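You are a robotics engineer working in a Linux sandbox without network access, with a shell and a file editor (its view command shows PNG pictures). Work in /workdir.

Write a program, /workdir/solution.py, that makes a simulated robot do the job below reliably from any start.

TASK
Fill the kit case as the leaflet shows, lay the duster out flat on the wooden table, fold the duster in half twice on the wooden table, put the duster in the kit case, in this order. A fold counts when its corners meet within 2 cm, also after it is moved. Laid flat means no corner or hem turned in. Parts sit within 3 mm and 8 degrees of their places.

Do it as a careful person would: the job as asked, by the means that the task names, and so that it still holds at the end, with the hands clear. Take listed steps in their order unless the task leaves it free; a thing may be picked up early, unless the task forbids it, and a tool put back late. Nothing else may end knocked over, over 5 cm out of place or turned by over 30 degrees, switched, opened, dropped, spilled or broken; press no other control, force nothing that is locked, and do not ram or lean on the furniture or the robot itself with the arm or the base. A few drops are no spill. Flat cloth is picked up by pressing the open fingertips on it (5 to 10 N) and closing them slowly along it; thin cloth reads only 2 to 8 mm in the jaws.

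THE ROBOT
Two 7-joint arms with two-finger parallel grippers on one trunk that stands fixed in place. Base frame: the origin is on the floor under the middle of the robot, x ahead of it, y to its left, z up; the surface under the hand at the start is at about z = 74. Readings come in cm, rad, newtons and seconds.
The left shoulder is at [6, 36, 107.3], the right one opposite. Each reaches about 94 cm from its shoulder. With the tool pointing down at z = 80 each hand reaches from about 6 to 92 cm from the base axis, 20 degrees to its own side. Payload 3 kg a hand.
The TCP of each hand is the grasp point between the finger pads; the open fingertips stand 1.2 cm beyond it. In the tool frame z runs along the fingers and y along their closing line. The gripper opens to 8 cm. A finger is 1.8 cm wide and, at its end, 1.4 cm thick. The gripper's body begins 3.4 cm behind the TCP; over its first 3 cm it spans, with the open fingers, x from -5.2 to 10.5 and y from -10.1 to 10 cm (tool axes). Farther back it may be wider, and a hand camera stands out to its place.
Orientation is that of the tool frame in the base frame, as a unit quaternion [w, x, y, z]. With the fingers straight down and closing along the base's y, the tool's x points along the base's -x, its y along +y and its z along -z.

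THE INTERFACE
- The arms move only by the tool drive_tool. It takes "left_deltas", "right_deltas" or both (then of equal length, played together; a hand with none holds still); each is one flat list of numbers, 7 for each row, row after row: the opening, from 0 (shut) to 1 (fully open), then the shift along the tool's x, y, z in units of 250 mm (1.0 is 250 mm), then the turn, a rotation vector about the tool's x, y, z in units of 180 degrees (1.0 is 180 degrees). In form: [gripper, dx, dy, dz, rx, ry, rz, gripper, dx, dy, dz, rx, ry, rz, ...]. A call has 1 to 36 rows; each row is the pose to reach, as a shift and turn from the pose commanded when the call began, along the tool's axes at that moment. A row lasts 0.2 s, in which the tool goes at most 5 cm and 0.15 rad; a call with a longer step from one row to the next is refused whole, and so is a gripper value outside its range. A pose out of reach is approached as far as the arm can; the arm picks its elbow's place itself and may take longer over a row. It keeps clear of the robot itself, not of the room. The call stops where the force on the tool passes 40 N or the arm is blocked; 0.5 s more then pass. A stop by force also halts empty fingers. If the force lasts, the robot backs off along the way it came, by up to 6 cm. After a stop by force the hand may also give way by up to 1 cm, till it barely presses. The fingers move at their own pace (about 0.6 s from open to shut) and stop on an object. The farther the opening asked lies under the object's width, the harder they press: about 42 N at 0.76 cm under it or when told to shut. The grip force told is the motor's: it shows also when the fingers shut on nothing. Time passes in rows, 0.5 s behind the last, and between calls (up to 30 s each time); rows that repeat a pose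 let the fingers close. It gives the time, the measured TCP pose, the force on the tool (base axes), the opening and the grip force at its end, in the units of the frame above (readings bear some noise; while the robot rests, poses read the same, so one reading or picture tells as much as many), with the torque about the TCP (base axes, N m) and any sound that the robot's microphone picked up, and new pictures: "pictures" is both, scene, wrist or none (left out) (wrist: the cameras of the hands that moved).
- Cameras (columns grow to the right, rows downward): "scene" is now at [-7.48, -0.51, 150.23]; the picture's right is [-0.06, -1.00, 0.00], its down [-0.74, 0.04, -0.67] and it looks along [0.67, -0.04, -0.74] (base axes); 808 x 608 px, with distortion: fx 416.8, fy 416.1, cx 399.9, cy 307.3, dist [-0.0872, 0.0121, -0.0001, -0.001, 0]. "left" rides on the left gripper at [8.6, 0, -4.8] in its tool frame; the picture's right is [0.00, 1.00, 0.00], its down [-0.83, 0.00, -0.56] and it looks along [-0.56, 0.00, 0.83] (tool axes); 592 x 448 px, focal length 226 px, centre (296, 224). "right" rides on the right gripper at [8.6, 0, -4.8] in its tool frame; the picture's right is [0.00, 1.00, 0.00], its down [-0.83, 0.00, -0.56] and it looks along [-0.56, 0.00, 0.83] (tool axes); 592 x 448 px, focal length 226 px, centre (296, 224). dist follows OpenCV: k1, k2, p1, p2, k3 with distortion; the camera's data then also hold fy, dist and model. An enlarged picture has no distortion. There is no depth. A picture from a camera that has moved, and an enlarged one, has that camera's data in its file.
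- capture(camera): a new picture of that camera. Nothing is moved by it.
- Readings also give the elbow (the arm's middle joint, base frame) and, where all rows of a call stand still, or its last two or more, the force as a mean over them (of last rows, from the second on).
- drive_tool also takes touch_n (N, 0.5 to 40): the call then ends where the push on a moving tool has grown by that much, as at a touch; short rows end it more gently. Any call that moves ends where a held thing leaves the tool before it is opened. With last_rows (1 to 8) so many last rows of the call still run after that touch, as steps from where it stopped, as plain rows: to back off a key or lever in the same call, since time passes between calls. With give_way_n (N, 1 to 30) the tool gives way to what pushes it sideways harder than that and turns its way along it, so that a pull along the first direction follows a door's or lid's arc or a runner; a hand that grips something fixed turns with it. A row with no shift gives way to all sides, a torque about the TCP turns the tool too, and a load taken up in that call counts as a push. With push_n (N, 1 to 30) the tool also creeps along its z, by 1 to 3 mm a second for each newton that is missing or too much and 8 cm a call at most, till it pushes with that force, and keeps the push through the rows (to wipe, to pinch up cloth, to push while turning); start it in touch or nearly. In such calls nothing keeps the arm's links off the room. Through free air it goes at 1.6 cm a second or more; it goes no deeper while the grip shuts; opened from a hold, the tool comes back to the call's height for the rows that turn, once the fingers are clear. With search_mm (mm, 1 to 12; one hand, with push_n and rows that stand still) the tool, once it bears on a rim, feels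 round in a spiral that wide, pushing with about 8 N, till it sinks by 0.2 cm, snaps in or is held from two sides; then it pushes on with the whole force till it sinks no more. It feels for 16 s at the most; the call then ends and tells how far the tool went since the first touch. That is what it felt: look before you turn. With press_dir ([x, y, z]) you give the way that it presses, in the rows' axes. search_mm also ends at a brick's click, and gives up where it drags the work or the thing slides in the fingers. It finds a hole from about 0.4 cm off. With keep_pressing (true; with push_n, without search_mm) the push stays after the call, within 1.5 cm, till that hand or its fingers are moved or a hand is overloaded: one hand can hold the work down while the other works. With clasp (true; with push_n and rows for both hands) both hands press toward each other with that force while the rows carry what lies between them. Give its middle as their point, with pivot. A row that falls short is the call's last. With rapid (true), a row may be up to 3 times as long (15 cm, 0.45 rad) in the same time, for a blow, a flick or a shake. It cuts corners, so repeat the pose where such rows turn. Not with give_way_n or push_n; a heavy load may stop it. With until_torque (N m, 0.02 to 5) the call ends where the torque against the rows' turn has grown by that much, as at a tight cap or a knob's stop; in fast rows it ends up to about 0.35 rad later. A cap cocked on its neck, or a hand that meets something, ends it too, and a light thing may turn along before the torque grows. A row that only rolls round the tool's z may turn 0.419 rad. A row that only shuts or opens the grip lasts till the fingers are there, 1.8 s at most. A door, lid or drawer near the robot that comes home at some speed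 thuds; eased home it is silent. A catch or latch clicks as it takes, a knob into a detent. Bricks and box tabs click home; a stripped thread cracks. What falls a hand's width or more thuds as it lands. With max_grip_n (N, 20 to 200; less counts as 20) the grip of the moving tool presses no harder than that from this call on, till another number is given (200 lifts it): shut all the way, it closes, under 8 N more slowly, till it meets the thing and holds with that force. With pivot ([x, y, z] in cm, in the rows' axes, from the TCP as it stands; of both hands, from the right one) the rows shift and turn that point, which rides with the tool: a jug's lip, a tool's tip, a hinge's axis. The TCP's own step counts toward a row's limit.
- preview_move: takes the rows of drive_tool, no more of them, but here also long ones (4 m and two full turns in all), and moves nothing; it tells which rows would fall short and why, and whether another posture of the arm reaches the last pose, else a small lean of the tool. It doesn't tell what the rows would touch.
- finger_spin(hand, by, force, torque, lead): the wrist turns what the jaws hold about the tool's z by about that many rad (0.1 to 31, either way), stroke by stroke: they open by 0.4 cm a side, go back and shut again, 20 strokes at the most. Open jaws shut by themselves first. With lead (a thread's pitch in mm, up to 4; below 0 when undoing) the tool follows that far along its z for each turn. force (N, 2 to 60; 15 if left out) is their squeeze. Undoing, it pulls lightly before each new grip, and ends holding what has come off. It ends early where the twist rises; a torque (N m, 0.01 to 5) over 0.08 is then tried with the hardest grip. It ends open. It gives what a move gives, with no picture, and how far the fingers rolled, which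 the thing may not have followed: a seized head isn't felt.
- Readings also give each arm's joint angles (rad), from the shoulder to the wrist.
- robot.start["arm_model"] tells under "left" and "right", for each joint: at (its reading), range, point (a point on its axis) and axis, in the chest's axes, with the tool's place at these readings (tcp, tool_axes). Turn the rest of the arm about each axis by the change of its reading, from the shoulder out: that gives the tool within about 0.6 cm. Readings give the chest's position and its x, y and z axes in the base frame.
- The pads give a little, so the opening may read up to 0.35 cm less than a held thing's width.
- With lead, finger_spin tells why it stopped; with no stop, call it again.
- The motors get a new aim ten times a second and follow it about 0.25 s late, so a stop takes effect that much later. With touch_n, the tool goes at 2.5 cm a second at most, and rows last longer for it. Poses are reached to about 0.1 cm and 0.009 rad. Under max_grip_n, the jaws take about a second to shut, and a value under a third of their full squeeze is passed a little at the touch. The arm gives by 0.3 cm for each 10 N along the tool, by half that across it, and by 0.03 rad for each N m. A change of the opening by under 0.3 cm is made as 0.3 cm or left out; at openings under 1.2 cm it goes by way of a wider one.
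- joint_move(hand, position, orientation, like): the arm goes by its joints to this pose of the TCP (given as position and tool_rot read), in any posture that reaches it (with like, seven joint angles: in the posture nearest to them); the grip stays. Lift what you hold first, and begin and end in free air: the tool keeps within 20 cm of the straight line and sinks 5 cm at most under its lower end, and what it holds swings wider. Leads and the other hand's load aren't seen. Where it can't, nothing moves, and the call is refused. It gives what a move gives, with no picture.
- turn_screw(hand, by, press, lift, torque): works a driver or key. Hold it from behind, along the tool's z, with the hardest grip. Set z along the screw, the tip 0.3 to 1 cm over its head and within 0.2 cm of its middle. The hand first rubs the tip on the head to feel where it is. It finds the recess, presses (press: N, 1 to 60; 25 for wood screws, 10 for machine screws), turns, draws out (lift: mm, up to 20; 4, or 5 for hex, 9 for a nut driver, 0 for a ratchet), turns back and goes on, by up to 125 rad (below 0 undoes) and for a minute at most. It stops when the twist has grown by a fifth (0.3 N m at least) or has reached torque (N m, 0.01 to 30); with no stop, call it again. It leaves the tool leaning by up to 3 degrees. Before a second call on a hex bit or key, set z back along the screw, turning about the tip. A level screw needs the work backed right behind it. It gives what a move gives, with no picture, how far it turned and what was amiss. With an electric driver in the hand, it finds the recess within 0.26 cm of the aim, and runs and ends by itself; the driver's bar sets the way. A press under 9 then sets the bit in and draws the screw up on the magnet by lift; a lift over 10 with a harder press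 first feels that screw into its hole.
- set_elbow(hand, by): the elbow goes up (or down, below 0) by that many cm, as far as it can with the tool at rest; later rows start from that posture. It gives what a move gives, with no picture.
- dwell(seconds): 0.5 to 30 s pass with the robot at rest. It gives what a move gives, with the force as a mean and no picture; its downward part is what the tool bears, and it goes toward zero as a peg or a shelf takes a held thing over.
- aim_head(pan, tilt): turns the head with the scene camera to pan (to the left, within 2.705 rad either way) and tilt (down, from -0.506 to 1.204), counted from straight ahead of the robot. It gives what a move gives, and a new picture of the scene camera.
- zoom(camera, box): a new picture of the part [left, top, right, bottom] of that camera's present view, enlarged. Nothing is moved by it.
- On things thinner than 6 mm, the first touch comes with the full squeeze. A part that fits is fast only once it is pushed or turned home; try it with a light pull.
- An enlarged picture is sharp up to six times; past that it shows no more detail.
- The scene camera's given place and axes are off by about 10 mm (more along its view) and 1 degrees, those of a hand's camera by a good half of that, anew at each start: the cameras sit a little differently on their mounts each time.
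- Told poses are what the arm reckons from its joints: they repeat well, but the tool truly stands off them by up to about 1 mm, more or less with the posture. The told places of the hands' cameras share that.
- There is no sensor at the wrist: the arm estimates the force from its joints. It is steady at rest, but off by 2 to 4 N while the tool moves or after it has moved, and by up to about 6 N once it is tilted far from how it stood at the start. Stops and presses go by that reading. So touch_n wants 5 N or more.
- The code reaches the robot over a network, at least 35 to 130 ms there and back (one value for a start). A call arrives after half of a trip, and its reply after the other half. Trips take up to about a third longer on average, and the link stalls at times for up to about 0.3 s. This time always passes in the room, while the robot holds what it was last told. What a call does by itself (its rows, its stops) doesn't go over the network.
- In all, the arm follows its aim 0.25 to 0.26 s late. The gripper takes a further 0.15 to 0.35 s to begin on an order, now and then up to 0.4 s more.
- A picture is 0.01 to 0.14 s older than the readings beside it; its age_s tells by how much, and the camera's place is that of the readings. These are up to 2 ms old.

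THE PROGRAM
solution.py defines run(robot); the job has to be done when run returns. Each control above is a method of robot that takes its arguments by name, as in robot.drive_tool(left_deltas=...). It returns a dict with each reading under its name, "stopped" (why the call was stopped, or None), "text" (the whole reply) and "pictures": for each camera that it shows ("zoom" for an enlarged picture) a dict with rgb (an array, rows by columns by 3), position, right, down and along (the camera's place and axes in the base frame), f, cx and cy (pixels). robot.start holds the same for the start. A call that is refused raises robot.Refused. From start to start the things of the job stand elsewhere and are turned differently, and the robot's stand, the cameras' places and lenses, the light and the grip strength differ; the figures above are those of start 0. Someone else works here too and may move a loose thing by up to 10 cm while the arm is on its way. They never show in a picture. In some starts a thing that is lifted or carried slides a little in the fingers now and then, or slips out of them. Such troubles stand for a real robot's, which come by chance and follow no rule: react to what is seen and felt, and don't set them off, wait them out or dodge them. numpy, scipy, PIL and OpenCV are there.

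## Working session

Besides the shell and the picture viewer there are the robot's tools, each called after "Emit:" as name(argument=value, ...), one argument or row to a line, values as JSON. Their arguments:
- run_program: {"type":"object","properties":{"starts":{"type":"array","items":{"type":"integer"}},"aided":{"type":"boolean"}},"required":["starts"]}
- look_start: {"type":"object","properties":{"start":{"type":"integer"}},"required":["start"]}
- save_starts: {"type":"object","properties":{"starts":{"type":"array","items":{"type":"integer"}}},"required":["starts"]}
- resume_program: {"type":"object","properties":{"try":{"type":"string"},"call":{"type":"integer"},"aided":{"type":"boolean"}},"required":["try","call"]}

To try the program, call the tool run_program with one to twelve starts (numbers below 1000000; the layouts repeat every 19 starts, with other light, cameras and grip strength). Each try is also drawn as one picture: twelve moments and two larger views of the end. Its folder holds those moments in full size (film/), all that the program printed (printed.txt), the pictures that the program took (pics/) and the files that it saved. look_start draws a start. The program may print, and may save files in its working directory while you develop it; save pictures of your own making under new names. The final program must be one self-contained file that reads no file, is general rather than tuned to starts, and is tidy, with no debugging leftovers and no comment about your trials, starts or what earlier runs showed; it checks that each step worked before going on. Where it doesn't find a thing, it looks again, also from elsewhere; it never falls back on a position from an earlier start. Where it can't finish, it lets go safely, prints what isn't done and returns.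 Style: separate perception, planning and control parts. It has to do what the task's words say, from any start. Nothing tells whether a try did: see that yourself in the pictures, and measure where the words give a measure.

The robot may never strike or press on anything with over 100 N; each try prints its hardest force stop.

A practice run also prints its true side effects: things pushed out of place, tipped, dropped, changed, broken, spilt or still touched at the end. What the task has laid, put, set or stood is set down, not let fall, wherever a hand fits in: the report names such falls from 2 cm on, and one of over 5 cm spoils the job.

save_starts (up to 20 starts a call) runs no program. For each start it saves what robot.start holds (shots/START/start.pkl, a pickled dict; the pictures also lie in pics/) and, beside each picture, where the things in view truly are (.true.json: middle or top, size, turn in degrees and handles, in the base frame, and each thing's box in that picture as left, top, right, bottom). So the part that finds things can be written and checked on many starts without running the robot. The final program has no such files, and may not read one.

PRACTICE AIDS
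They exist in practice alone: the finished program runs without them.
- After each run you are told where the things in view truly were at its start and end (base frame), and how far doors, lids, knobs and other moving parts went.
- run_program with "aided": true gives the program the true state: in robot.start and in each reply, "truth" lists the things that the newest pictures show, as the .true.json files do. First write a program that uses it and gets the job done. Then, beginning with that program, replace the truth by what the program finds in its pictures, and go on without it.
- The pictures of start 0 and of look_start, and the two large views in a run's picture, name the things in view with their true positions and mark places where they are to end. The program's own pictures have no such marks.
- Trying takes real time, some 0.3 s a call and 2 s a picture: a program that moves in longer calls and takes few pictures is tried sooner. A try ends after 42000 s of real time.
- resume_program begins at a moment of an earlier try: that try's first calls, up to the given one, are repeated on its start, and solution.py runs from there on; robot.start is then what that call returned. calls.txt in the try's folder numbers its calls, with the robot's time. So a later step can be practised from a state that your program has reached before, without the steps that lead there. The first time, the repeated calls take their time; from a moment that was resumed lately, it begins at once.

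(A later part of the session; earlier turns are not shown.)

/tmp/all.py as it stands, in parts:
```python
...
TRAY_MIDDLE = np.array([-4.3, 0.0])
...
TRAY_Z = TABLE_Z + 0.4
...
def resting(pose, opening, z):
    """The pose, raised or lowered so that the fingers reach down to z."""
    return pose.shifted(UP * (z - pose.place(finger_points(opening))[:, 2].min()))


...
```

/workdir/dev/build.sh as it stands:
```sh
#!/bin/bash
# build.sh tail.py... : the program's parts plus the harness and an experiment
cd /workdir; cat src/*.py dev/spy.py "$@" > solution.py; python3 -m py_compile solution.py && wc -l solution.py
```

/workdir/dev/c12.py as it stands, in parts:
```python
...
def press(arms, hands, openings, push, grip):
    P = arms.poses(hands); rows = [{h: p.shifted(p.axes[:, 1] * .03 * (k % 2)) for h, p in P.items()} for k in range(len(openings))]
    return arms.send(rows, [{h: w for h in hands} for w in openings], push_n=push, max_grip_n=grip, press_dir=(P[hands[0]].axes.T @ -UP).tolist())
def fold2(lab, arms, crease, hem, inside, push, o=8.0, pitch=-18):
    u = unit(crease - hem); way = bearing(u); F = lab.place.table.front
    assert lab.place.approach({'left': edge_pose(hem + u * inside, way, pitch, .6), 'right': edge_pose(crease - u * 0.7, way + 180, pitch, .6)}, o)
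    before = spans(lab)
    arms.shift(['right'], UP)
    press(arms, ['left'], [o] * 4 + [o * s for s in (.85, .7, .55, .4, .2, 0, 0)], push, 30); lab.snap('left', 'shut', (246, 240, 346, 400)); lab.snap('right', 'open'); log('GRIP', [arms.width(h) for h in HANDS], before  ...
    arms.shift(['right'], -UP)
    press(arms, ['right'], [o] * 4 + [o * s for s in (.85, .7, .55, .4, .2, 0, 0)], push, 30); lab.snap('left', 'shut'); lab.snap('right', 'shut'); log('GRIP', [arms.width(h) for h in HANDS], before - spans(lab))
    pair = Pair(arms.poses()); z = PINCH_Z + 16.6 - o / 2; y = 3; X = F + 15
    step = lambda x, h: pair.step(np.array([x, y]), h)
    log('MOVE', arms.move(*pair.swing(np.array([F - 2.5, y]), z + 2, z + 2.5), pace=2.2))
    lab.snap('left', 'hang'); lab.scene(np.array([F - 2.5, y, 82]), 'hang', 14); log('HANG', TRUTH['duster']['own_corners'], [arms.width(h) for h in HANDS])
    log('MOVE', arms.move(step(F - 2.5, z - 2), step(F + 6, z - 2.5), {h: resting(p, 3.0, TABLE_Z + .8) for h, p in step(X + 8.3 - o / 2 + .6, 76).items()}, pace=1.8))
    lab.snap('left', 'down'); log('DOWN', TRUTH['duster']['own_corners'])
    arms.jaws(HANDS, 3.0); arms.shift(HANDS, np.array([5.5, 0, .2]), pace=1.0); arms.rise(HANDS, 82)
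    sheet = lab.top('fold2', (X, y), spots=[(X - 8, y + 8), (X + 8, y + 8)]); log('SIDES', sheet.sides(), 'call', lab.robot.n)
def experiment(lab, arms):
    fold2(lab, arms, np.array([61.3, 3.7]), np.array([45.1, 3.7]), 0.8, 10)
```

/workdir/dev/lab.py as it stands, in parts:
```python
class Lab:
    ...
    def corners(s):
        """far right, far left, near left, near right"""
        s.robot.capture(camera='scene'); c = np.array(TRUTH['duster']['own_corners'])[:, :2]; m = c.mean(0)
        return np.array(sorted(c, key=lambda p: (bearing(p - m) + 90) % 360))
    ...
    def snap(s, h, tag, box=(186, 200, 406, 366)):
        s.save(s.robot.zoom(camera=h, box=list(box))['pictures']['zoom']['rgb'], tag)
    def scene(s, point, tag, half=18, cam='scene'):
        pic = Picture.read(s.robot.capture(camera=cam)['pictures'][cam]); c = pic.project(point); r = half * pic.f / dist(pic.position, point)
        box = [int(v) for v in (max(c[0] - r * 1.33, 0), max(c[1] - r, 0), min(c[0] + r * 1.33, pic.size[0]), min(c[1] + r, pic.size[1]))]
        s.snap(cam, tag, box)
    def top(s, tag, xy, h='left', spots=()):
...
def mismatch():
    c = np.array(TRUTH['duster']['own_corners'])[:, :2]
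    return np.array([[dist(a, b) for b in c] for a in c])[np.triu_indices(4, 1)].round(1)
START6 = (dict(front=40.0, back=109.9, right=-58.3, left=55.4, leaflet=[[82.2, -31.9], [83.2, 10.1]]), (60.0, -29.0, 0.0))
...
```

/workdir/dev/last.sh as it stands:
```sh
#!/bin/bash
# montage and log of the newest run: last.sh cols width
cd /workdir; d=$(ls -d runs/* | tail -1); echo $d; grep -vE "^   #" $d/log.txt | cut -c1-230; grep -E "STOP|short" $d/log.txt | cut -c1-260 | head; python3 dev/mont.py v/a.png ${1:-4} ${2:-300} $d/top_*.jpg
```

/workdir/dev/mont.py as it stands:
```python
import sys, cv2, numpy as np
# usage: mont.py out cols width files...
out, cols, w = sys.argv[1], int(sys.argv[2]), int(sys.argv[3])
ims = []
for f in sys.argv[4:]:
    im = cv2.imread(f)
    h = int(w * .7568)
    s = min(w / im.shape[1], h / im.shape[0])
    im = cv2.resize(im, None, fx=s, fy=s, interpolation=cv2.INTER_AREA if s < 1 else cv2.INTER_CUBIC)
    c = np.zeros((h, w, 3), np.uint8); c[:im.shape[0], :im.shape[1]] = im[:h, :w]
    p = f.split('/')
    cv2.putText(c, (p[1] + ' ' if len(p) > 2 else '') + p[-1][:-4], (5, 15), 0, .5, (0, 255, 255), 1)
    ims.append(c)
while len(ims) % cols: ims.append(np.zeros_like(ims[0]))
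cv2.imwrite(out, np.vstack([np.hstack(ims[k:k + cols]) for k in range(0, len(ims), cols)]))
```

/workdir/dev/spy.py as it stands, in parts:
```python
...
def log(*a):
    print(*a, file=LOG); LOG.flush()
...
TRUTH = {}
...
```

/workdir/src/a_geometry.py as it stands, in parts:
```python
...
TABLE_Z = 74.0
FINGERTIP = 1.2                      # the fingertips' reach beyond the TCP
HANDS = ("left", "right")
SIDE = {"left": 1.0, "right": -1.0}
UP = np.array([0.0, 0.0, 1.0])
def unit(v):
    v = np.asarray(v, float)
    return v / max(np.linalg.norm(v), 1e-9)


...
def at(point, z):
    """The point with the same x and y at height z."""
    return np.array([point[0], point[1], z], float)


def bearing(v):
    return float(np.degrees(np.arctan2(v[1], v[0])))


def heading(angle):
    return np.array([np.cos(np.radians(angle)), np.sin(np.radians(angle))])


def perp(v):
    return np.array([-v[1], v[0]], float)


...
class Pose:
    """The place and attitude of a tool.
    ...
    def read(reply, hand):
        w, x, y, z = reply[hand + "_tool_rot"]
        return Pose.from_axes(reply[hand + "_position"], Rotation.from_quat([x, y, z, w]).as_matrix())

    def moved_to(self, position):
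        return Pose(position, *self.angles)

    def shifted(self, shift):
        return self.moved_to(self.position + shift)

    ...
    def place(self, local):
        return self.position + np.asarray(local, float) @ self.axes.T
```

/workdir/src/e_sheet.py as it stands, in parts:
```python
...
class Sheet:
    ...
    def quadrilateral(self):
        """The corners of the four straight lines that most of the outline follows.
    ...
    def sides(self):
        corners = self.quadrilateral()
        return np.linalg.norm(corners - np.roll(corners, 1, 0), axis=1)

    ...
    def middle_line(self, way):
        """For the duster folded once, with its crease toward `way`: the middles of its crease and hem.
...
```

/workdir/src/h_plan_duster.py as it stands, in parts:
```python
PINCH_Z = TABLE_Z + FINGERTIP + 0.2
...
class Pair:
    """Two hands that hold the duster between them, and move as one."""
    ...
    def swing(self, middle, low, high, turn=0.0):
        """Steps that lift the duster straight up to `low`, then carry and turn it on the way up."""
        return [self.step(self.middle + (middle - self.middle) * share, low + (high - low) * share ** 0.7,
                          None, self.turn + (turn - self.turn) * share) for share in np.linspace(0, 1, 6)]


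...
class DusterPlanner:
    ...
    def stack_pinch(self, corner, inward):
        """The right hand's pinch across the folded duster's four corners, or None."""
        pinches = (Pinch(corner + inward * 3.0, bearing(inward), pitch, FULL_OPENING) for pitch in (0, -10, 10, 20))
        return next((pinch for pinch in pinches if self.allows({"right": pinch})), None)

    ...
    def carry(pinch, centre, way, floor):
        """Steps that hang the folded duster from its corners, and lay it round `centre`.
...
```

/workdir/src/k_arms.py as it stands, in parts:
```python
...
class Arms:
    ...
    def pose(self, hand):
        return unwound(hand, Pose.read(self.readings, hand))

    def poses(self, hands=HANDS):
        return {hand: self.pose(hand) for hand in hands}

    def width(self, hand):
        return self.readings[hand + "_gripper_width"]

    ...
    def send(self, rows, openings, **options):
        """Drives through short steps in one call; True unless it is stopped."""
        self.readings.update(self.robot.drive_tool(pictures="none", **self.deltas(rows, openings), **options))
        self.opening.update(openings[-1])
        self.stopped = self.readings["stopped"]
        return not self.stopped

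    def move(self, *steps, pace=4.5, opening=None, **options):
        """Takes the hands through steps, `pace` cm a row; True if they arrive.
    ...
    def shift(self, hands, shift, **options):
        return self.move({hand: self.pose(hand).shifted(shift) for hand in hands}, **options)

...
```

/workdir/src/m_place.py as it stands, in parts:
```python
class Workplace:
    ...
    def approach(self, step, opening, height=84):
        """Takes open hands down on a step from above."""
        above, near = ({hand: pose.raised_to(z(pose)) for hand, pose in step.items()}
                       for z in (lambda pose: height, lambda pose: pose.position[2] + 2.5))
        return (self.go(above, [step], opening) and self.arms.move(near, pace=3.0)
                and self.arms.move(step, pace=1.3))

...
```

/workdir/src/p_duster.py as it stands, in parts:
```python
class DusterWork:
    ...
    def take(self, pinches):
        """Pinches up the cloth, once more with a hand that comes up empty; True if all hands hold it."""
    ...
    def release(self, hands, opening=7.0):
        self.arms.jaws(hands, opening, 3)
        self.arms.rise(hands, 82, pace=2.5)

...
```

Emit:
resume_program(
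  try="022_start6",
  call=176,
  aided=true,
)

```text
start 6: the program ran to its end; ended at 344 s after 30 calls; force stops 0; side effects: none; picture: runs/035_start6/film.png
truly, at the start (base frame, cm): contact fluid bottle middle [81.4, -53.9, 78.3], turned -150.0 degrees; swab tube middle [53.0, -52.8, 78.3], turned 63.0 degrees; polish tin middle [65.0, -51.5, 76.8], turned -90.0 degrees; dust brush middle [59.9, -44.9, 77.8], turned -106.0 degrees; cleaning cartridge middle [81.2, -42.0, 77.3], turned 61.0 degrees; duster middle [69.0, 32.7, 76.3], its own corners [[65.5, 28.8, 74.4], [56.9, 30.0, 74.6], [72.0, 30.8, 79.5], [80.8, 29.2, 74.1]], 22% lying open; wooden table top [75.0, -1.5, 74.0], turned 90.0 degrees; kit case top [55.7, -29.0, 74.4], turned 90.0 degrees; kit case middle [60.0, -29.0, 76.0], turned -90.0 degrees; leaflet middle [92.5, -11.2, 87.3], turned -92.0 degrees
truly, at the end (base frame, cm): contact fluid bottle middle [81.4, -53.9, 78.3], turned -150.0 degrees; swab tube middle [53.0, -52.8, 78.3], turned 63.0 degrees; polish tin middle [65.0, -51.5, 76.8], turned -90.0 degrees; dust brush middle [59.9, -44.9, 77.8], turned -106.0 degrees; cleaning cartridge middle [81.2, -42.0, 77.3], turned 61.0 degrees; duster middle [55.5, 4.0, 74.4], its own corners [[47.6, 11.5, 74.3], [48.6, 12.5, 74.1], [50.2, 13.9, 74.1], [46.4, 11.0, 74.2]], 28% lying open; wooden table top [75.0, -1.5, 74.0], turned 90.0 degrees; kit case top [55.7, -29.0, 74.4], turned 90.0 degrees; kit case middle [60.0, -29.0, 76.0], turned -90.0 degrees
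```

```bash
cd /workdir && dev/last.sh 4 400; grep -B1 push_n $(ls -d runs/* | tail -1)/log.txt
```

```text
runs/035_start6
GRIP [0.42, 8.0] [8.3 8.6]
GRIP [0.42, 0.42] [7.5 7.7]
MOVE True
HANG [[38.1, 10.6, 75.2], [38.2, 11.2, 75.7], [33.9, 11.7, 76.4], [34.8, 10.3, 75.0]] [0.38, 0.38]
MOVE True
DOWN [[47.7, 11.5, 74.3], [48.6, 12.5, 74.1], [47.6, 12.5, 74.6], [46.7, 11.2, 74.2]]
TOP fold2 [[47.6, 11.5, 74.3], [48.6, 12.5, 74.1], [50.2, 13.9, 74.1], [46.4, 11.0, 74.2]] [1.4 3.5 1.3 2.1 2.7 4.8] 76.4
SIDES [16.63 16.39 18.81 18.32] call 30
   #6 t=313.5 r1  r [60.15  3.67 76.94] a=[180 -18   0] F=[-1  1  0] w=8.0 e=-1 
   #7 t=318.1 r11 {'push_n': 10, 'max_grip_n': 30, 'press_dir': [0.30998063545290844, 0.0026019236649153974, 0.9507393100305959]} l [46.43  3.66 75.69] a=[  0 -18   0] F=[-3  0 10] w=0.42 e=1 
--
   #11 t=319.1 r1  r [60.1   3.73 76.02] a=[180 -18   0] F=[-1  0  2] w=8.0 e=-1 
   #12 t=323.7 r11 {'push_n': 10, 'max_grip_n': 30, 'press_dir': [0.30434539097317237, -0.003952537545106166, 0.9525535472824305]} r [60.23  3.79 75.57] a=[180 -18   0] F=[1 1 9] w=0.42 e=-1 
```

View /workdir/v/a.png

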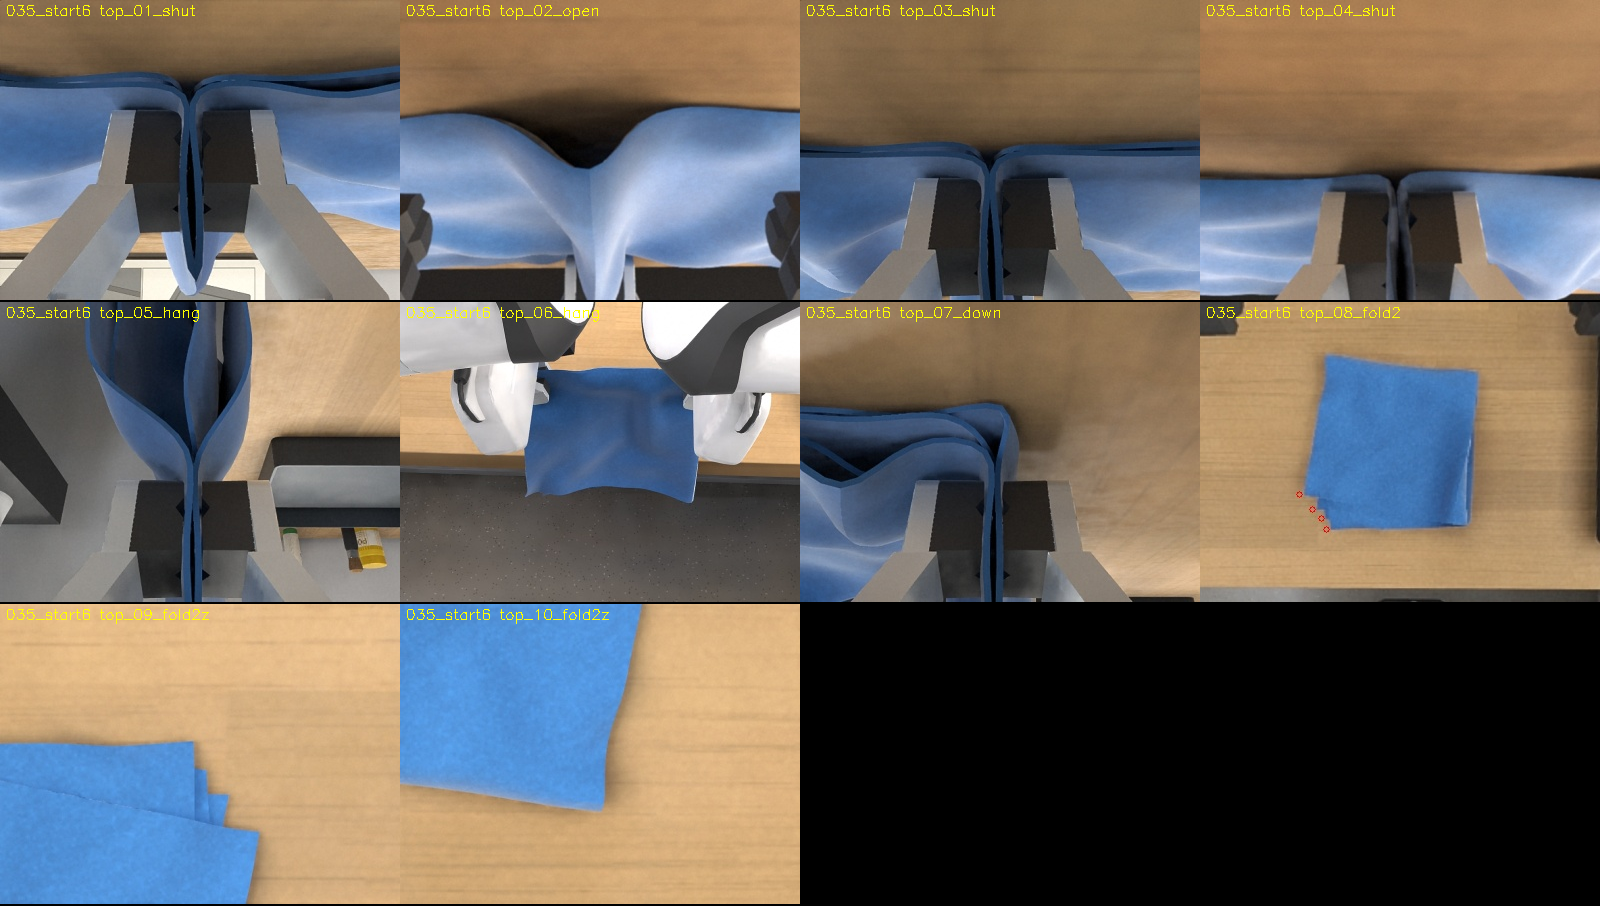

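```bash
cd /workdir; python3 - <<'EOF'
s=open('/workdir/dev/c12.py').read()
s=s.replace("press(arms, ['right'], [o] * 4 + [o * s for s in","press(arms, ['right'], [6.8] * 4 + [6.8 * s for s in")
s=s.replace("pair = Pair(arms.poses());","pair = Pair(arms.poses()); pair.span += 0.8;")
s=s.replace("arms.shift(HANDS, np.array([5.5, 0, .2]), pace=1.0);","arms.shift(HANDS, np.array([.5, 0, 1.0]), pace=1.0); arms.shift(HANDS, np.array([6.0, 0, 0]), pace=1.0); lab.snap('left', 'wiped');")
open('/workdir/dev/c12.py','w').write(s)
EOF
dev/build.sh dev/lab.py dev/c12.py
```

```text
1596 solution.py
```

Emit:
resume_program(
  try="022_start6",
  call=176,
  aided=true,
)

```text
start 6: the program ran to its end; ended at 346 s after 32 calls; force stops 0; side effects: none; picture: runs/036_start6/film.png
truly, at the start (base frame, cm): contact fluid bottle middle [81.4, -53.9, 78.3], turned -150.0 degrees; swab tube middle [53.0, -52.8, 78.3], turned 63.0 degrees; polish tin middle [65.0, -51.5, 76.8], turned -90.0 degrees; dust brush middle [59.9, -44.9, 77.8], turned -106.0 degrees; cleaning cartridge middle [81.2, -42.0, 77.3], turned 61.0 degrees; duster middle [69.0, 32.7, 76.3], its own corners [[65.5, 28.8, 74.4], [56.9, 30.0, 74.6], [72.0, 30.8, 79.5], [80.8, 29.2, 74.1]], 22% lying open; wooden table top [75.0, -1.5, 74.0], turned 90.0 degrees; kit case top [55.7, -29.0, 74.4], turned 90.0 degrees; kit case middle [60.0, -29.0, 76.0], turned -90.0 degrees; leaflet middle [92.5, -11.2, 87.3], turned -92.0 degrees
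truly, at the end (base frame, cm): contact fluid bottle middle [81.4, -53.9, 78.3], turned -150.0 degrees; swab tube middle [53.0, -52.8, 78.3], turned 63.0 degrees; polish tin middle [65.0, -51.5, 76.8], turned -90.0 degrees; dust brush middle [59.9, -44.9, 77.8], turned -106.0 degrees; cleaning cartridge middle [81.2, -42.0, 77.3], turned 61.0 degrees; duster middle [55.1, 3.8, 74.5], its own corners [[47.9, 11.8, 74.3], [48.7, 12.7, 74.2], [47.6, 12.3, 74.5], [47.0, 11.4, 74.3]], 26% lying open; wooden table top [75.0, -1.5, 74.0], turned 90.0 degrees; kit case top [55.7, -29.0, 74.4], turned 90.0 degrees; kit case middle [60.0, -29.0, 76.0], turned -90.0 degrees
```

```bash
cd /workdir && dev/last.sh 4 400; grep -A3 push_n $(ls -d runs/* | tail -1)/log.txt | tail -4
```

```text
runs/036_start6
GRIP [0.42, 8.0] [8.2 8.5]
GRIP [0.42, 0.42] [7.5 7.6]
MOVE True
HANG [[38.5, 10.4, 75.2], [38.6, 11.2, 75.7], [36.0, 11.6, 75.8], [37.9, 10.1, 74.7]] [0.38, 0.42]
MOVE True
DOWN [[47.9, 11.8, 74.3], [48.7, 12.7, 74.2], [47.6, 12.4, 74.4], [47.0, 11.4, 74.2]]
TOP fold2 [[47.9, 11.8, 74.3], [48.7, 12.7, 74.2], [47.6, 12.3, 74.5], [47.0, 11.4, 74.3]] [1.2 0.6 1.  1.2 2.1 1.1] 76.9
SIDES [17.13 17.06 17.49 16.67] call 32
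   #12 t=324.4 r11 {'push_n': 10, 'max_grip_n': 30, 'press_dir': [0.306223348680494, 0.007902538030464305, 0.9519268935246981]} r [60.24  3.78 75.59] a=[-180  -18    0] F=[ 0 -1 10] w=0.42 e=-1 
GRIP [0.42, 0.42] [7.5 7.6]
   #16 t=329.7 r22  l [37.49 10.22 90.16] a=[-90 -18  -1] F=[ 1 -7  0] w=0.38 e=-1 | r [37.43 -4.29 90.11] a=[ 90 -18  -1] F=[0 6 0] w=0.42 e=1 
MOVE True
```

View /workdir/v/a.png

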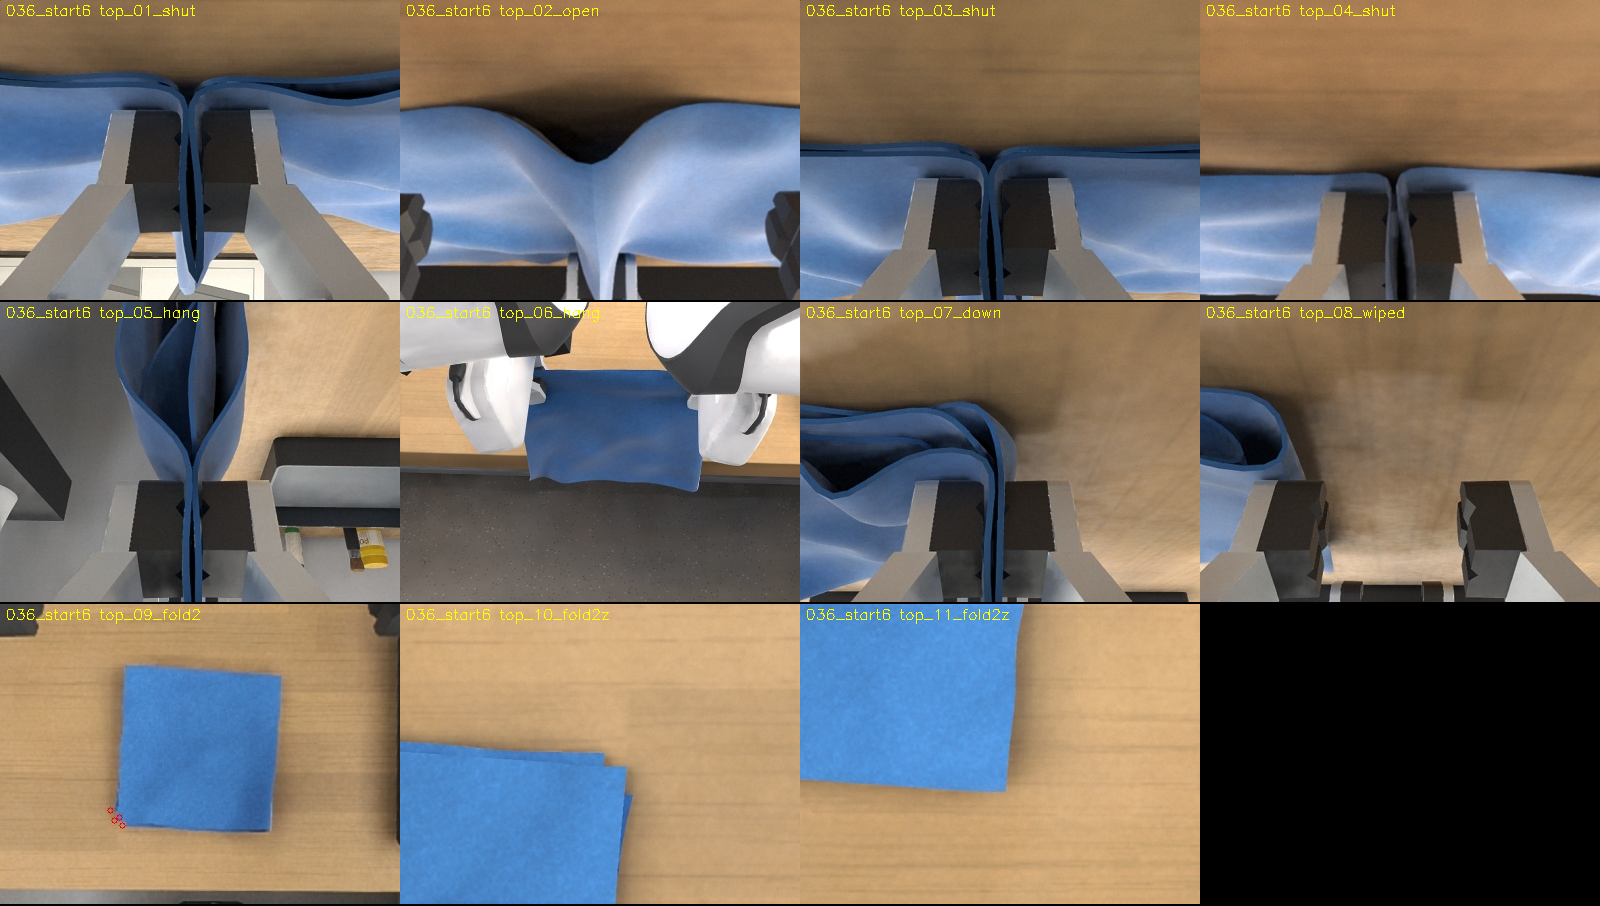

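```bash
cd /workdir; python3 - <<'EOF'
s=open('/workdir/dev/c12.py').read()
s=s.replace("log('SIDES', sheet.sides(), 'call', lab.robot.n)","log('SIDES', sheet.sides(), 'call', lab.robot.n); return sheet")
s=s[:s.index("def experiment")]+'''def move(lab, arms, square, centre, way, floor):
    corner = square.quadrilateral()[2]
    pinch = lab.planner.stack_pinch(corner, unit(square.middle - corner))
    ok = lab.work.take({'right': pinch}); log('STACK', ok, arms.width('right'), corner); lab.snap('right', 'stack')
    lift, lay = lab.planner.carry(pinch, centre, way, floor)
    arms.move(*lift, pace=2.0); lab.scene(arms.pose('right').position - UP * 10, 'hang', 18); arms.move(*lay, pace=1.2); lab.snap('right', 'laid')
    lab.work.release(['right'], 5.0)
    return lab.top('moved', centre, 'right', spots=[centre + heading(way) * 11])
def experiment(lab, arms):
    square = fold2(lab, arms, np.array([61.3, 3.7]), np.array([45.1, 3.7]), 0.8, 10)
    square = move(lab, arms, square, np.array([55., 3.]), 135, TABLE_Z)
    move(lab, arms, square, lab.place.case.place(TRAY_MIDDLE)[:2], -135, TRAY_Z)
'''
open('/workdir/dev/c12.py','w').write(s)
EOF
dev/build.sh dev/lab.py dev/c12.py
```

```text
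1606 solution.py
```

Emit:
resume_program(
  try="022_start6",
  call=176,
  aided=true,
)

```text
start 6: the program ran to its end; ended at 416 s after 75 calls; force stops 0; side effects: none; picture: runs/037_start6/film.png
truly, at the start (base frame, cm): contact fluid bottle middle [81.4, -53.9, 78.3], turned -150.0 degrees; swab tube middle [53.0, -52.8, 78.3], turned 63.0 degrees; polish tin middle [65.0, -51.5, 76.8], turned -90.0 degrees; dust brush middle [59.9, -44.9, 77.8], turned -106.0 degrees; cleaning cartridge middle [81.2, -42.0, 77.3], turned 61.0 degrees; duster middle [69.0, 32.7, 76.3], its own corners [[65.5, 28.8, 74.4], [56.9, 30.0, 74.6], [72.0, 30.8, 79.5], [80.8, 29.2, 74.1]], 22% lying open; wooden table top [75.0, -1.5, 74.0], turned 90.0 degrees; kit case top [55.7, -29.0, 74.4], turned 90.0 degrees; kit case middle [60.0, -29.0, 76.0], turned -90.0 degrees; leaflet middle [92.5, -11.2, 87.3], turned -92.0 degrees
truly, at the end (base frame, cm): contact fluid bottle middle [81.4, -53.9, 78.3], turned -150.0 degrees; swab tube middle [53.0, -52.8, 78.3], turned 63.0 degrees; polish tin middle [65.0, -51.5, 76.8], turned -90.0 degrees; dust brush middle [59.9, -44.9, 77.8], turned -106.0 degrees; cleaning cartridge middle [81.2, -42.0, 77.3], turned 61.0 degrees; duster middle [55.0, -30.1, 76.3], its own corners [[46.7, -37.6, 76.1], [52.0, -31.1, 74.5], [46.1, -39.1, 76.6], [47.0, -38.3, 76.4]], 17% lying open; wooden table top [75.0, -1.5, 74.0], turned 90.0 degrees; kit case top [55.7, -29.0, 74.4], turned 90.0 degrees; kit case middle [60.0, -29.0, 76.0], turned -90.0 degrees
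```

```bash
cd /workdir && dev/last.sh 5 320; grep  push_n $(ls -d runs/* | tail -1)/log.txt | tail -2
```

```text
runs/037_start6
GRIP [0.42, 8.0] [8.1 8.6]
GRIP [0.42, 0.42] [7.4 7.6]
MOVE True
HANG [[38.5, 10.6, 75.3], [38.6, 11.3, 75.7], [35.8, 11.8, 75.9], [37.9, 10.4, 74.9]] [0.38, 0.38]
MOVE True
DOWN [[46.9, 10.9, 74.3], [47.4, 11.9, 74.2], [46.4, 11.4, 74.4], [46.1, 10.5, 74.3]]
TOP fold2 [[47.5, 11.3, 74.2], [48.8, 12.3, 74.1], [47.0, 11.6, 74.3], [46.6, 10.8, 74.1]] [1.6 0.6 1.  1.9 2.7 0.9] 75.9
SIDES [17.13 16.87 17.37 17.04] call 32
STACK True 0.45 [46.83 11.53]
TOP moved [[47.4, 11.5, 76.1], [56.5, 9.2, 74.1], [46.8, 12.4, 77.1], [47.1, 11.6, 76.2]] [ 9.4  1.1  0.3 10.2  9.7  0.9] 78.3
STACK True 0.58 [47.79 11.08]
TOP moved [[46.7, -37.6, 76.1], [52.0, -31.1, 74.5], [46.1, -39.1, 76.6], [47.0, -38.3, 76.4]] [8.4 1.6 0.8 9.9 8.8 1.2] 79.5
   #39 t=357.5 r9 {'push_n': 6.0, 'max_grip_n': 30} r [48.91  9.33 75.54] a=[-46   0   0] F=[0 2 6] w=0.45 e=-1 
   #61 t=395.9 r9 {'push_n': 6.0, 'max_grip_n': 30} r [49.77  8.79 75.39] a=[-51   0   0] F=[-1  2  5] w=0.58 e=-1 
```

View /workdir/v/a.png

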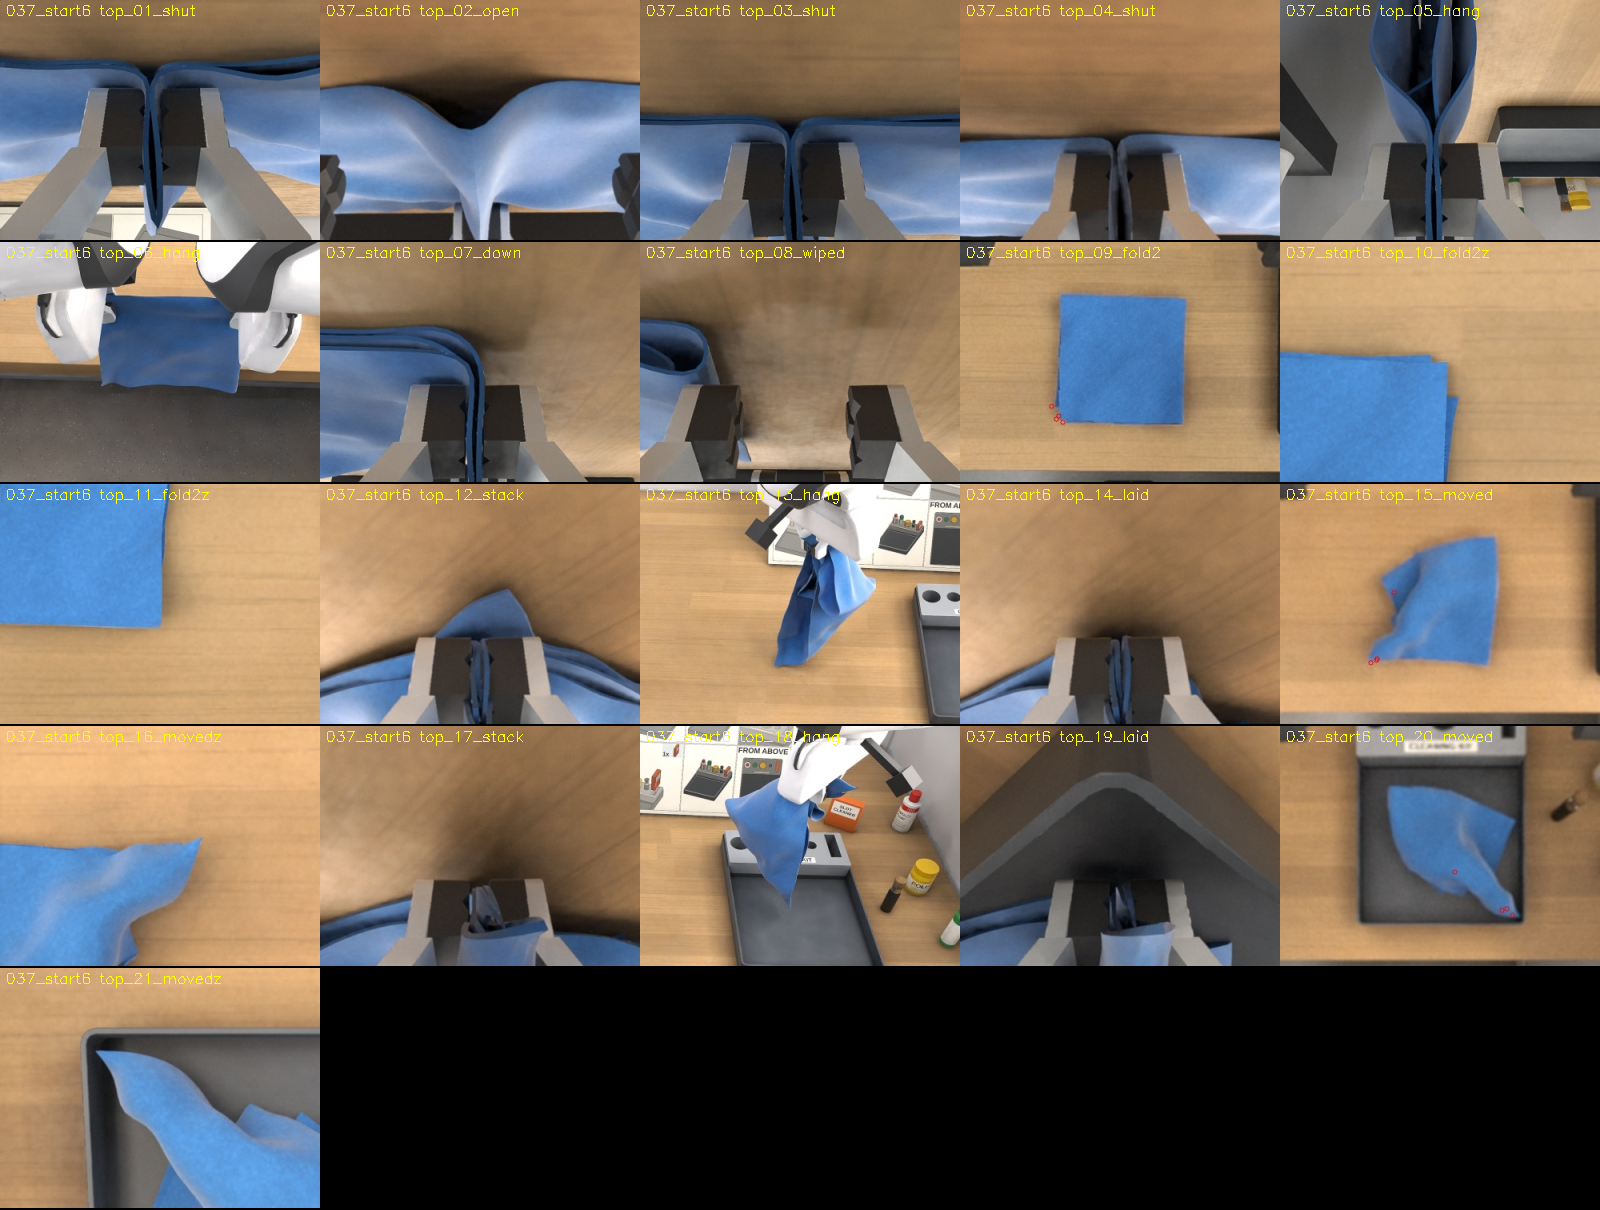

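```bash
cd /workdir; cat > dev/c13.py <<'EOF'
SETUP = START6
def edge_pose(site, yaw, pitch, z):
    p = Pose((0, 0, 0), yaw, pitch); e = p.place([-0.9 * np.sign(pitch), 0, FINGERTIP])
    return p.moved_to(at(site, TABLE_Z + z) - e)
def truth(lab, tag):
    lab.robot.capture(camera='scene'); log(tag, TRUTH['duster']['own_corners'], mismatch(), TRUTH['duster']['top_z'], [lab.arms.width(h) for h in HANDS])
def press(arms, hands, o, push):
    openings = [o] * 4 + [o * s for s in (.85, .7, .55, .4, .2, 0, 0)]
    P = arms.poses(hands); rows = [{h: p.shifted(p.axes[:, 1] * .03 * (k % 2)) for h, p in P.items()} for k in range(len(openings))]
    return arms.send(rows, [{h: w for h in hands} for w in openings], push_n=push, max_grip_n=30, press_dir=(P[hands[0]].axes.T @ -UP).tolist())
def lay(lab, arms, X, y, o, tag):
    F = lab.place.table.front; pair = Pair(arms.poses()); z = PINCH_Z + 16.6 - o / 2
    step = lambda x, h: pair.step(np.array([x, y]), h)
    arms.move(*pair.swing(np.array([F - 2.5, y]), z + 2, z + 2.5), pace=2.2); truth(lab, 'HANG')
    arms.move(step(F - 2.5, z - 2), step(F + 6, z - 2.5), {h: resting(p, 3.0, TABLE_Z + .8) for h, p in step(X + 8.3 - o / 2 + .6, 76).items()}, pace=1.8)
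    lab.snap('left', 'down'); truth(lab, 'DOWN')
    P = arms.poses(); n = 6
    arms.send([{h: p.shifted([4.5 * (k + 1) / n, 0, 0]) for h, p in P.items()} for k in range(n)], [{h: 8 * (k + 1) / n for h in HANDS} for k in range(n)])
    lab.snap('left', 'open', (146, 170, 446, 395)); truth(lab, 'OPEN')
    arms.shift(HANDS, np.array([1.5, 0, 5]), pace=1.0); lab.snap('left', 'up', (146, 130, 446, 355))
    return lab.top(tag, (X, y), spots=[(X - 8, y + 8)])
def fold1(lab, arms, lead, o=8.0):
    c = lab.corners(); right, left = (c[0] + c[3]) / 2, (c[1] + c[2]) / 2; back = -perp(unit(left - right))
    assert lab.place.approach({h: edge_pose(e - back * lead - SIDE[h] * perp(back) * 1.3, bearing(back) - SIDE[h] * 90, 0, .6) for h, e in (('left', left), ('right', right))}, o)
    press(arms, HANDS, o, 7); lab.snap('left', 'shut', (246, 240, 346, 400))
    return lay(lab, arms, 54, 4, o, 'fold1')
def fold2(lab, arms, strip, lead, o=8.0, pitch=-18):
    crease, hem, way = strip.middle_line(heading(0)); way += 180; u = heading(way); log('LINE', crease, hem, way, strip.sides())
    crease, hem = crease - perp(u) * lead, hem - perp(u) * lead
    assert lab.place.approach({'left': edge_pose(hem + u * .35, way, pitch, .6), 'right': edge_pose(crease - u * 0.7, way + 180, pitch, .6)}, o)
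    lab.snap('left', 'before'); press(arms, HANDS, o, 9); lab.snap('left', 'shut', (246, 240, 346, 400))
    return lay(lab, arms, 55, 3, o, 'fold2')
def experiment(lab, arms):
    fold2(lab, arms, fold1(lab, arms, 0.7), 0.45)
EOF
dev/build.sh dev/lab.py dev/c13.py
```

```text
1602 solution.py
```

Emit:
resume_program(
  try="019_start6",
  call=155,
  aided=true,
)

```text
start 6: the program ran to its end; ended at 335 s after 44 calls; force stops 0; side effects: none; picture: runs/038_start6/film.png
truly, at the start (base frame, cm): contact fluid bottle middle [81.4, -53.9, 78.3], turned -150.0 degrees; swab tube middle [53.0, -52.8, 78.3], turned 63.0 degrees; polish tin middle [65.0, -51.5, 76.8], turned -90.0 degrees; dust brush middle [59.9, -44.9, 77.8], turned -106.0 degrees; cleaning cartridge middle [81.2, -42.0, 77.3], turned 61.0 degrees; duster middle [69.0, 32.7, 76.3], its own corners [[65.5, 28.8, 74.4], [56.9, 30.0, 74.6], [72.0, 30.8, 79.5], [80.8, 29.2, 74.1]], 22% lying open; wooden table top [75.0, -1.5, 74.0], turned 90.0 degrees; kit case top [55.7, -29.0, 74.4], turned 90.0 degrees; kit case middle [60.0, -29.0, 76.0], turned -90.0 degrees; leaflet middle [92.5, -11.2, 87.3], turned -92.0 degrees
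truly, at the end (base frame, cm): contact fluid bottle middle [81.4, -53.9, 78.3], turned -150.0 degrees; swab tube middle [53.0, -52.8, 78.3], turned 63.0 degrees; polish tin middle [65.0, -51.5, 76.8], turned -90.0 degrees; dust brush middle [59.9, -44.9, 77.8], turned -106.0 degrees; cleaning cartridge middle [81.2, -42.0, 77.3], turned 61.0 degrees; duster middle [55.1, 2.8, 74.5], its own corners [[46.0, 11.0, 74.1], [48.4, 12.2, 74.6], [47.3, 9.2, 74.5], [48.1, 10.1, 74.5]], 28% lying open; wooden table top [75.0, -1.5, 74.0], turned 90.0 degrees; kit case top [55.7, -29.0, 74.4], turned 90.0 degrees; kit case middle [60.0, -29.0, 76.0], turned -90.0 degrees
```

```bash
cd /workdir && dev/last.sh 5 320; grep  push_n $(ls -d runs/* | tail -1)/log.txt | tail -2
```

```text
runs/038_start6
HANG [[37.6, 21.0, 75.9], [36.9, 20.5, 75.8], [35.0, -12.6, 75.5], [37.0, -11.7, 73.9]] [ 0.9 33.7 32.7 33.2 32.2  2.2] 90.6 [0.35, 1.25]
DOWN [[46.3, 21.5, 74.1], [45.9, 20.9, 74.2], [45.0, -12.6, 74.2], [43.8, -11.9, 74.1]] [ 0.7 34.1 33.5 33.5 32.9  1.4] 76.4 [0.35, 1.25]
OPEN [[46.2, 21.3, 74.1], [45.8, 20.7, 74.2], [45.8, -12.8, 74.2], [44.4, -12.1, 74.1]] [ 0.7 34.1 33.4 33.5 32.8  1.6] 76.7 [7.97, 7.97]
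TOP fold1 [[46.2, 21.3, 74.1], [45.8, 20.6, 74.2], [45.8, -12.8, 74.1], [44.4, -12.1, 74.1]] [ 0.8 34.1 33.4 33.4 32.7  1.6] 76.6
LINE [60.86  3.42] [44.56  3.92] 358.2359484328481 [17.26 33.28 15.06 33.81]
HANG [[38.6, 10.4, 73.7], [38.4, 11.5, 75.8], [36.0, 8.6, 75.9], [36.6, 9.6, 76.2]] [1.1 3.2 2.2 3.8 2.6 1.2] 92.0 [0.38, 0.38]
DOWN [[45.5, 10.7, 74.1], [47.8, 12.0, 74.5], [46.8, 9.0, 74.5], [47.6, 9.9, 74.4]] [2.6 2.1 2.2 3.2 2.1 1.2] 78.3 [0.38, 0.38]
OPEN [[46.0, 11.0, 74.1], [48.4, 12.2, 74.6], [47.3, 9.2, 74.5], [48.1, 10.1, 74.5]] [2.7 2.2 2.3 3.2 2.1 1.2] 76.5 [8.0, 8.0]
TOP fold2 [[46.0, 11.0, 74.1], [48.4, 12.2, 74.6], [47.3, 9.2, 74.5], [48.1, 10.1, 74.5]] [2.7 2.2 2.3 3.2 2.1 1.2] 76.5
   #6 t=284.7 r11 {'push_n': 7, 'max_grip_n': 30, 'press_dir': [-0.0027644533703527277, -0.005688932985009519, 0.9999799967194618]} l [58.46 22.38 75.4 ] a=[-89   0   0] F=[-1  0  7] w=0.35 e=6 | r [58.94 -7.95 75.39] a=[91  0  0] F=[-3  1  7] w=1.28 e=-2 
   #28 t=315.9 r11 {'push_n': 9, 'max_grip_n': 30, 'press_dir': [0.3081522694933409, 0.002909811821510227, 0.9513325978863895]} l [45.4   3.46 75.6 ] a=[ -1 -18   0] F=[ 0  1 12] w=0.38 e=2 | r [59.8   2.97 75.6 ] a=[178 -18   0] F=[-3  0  9] w=0.38 e=-1 
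```

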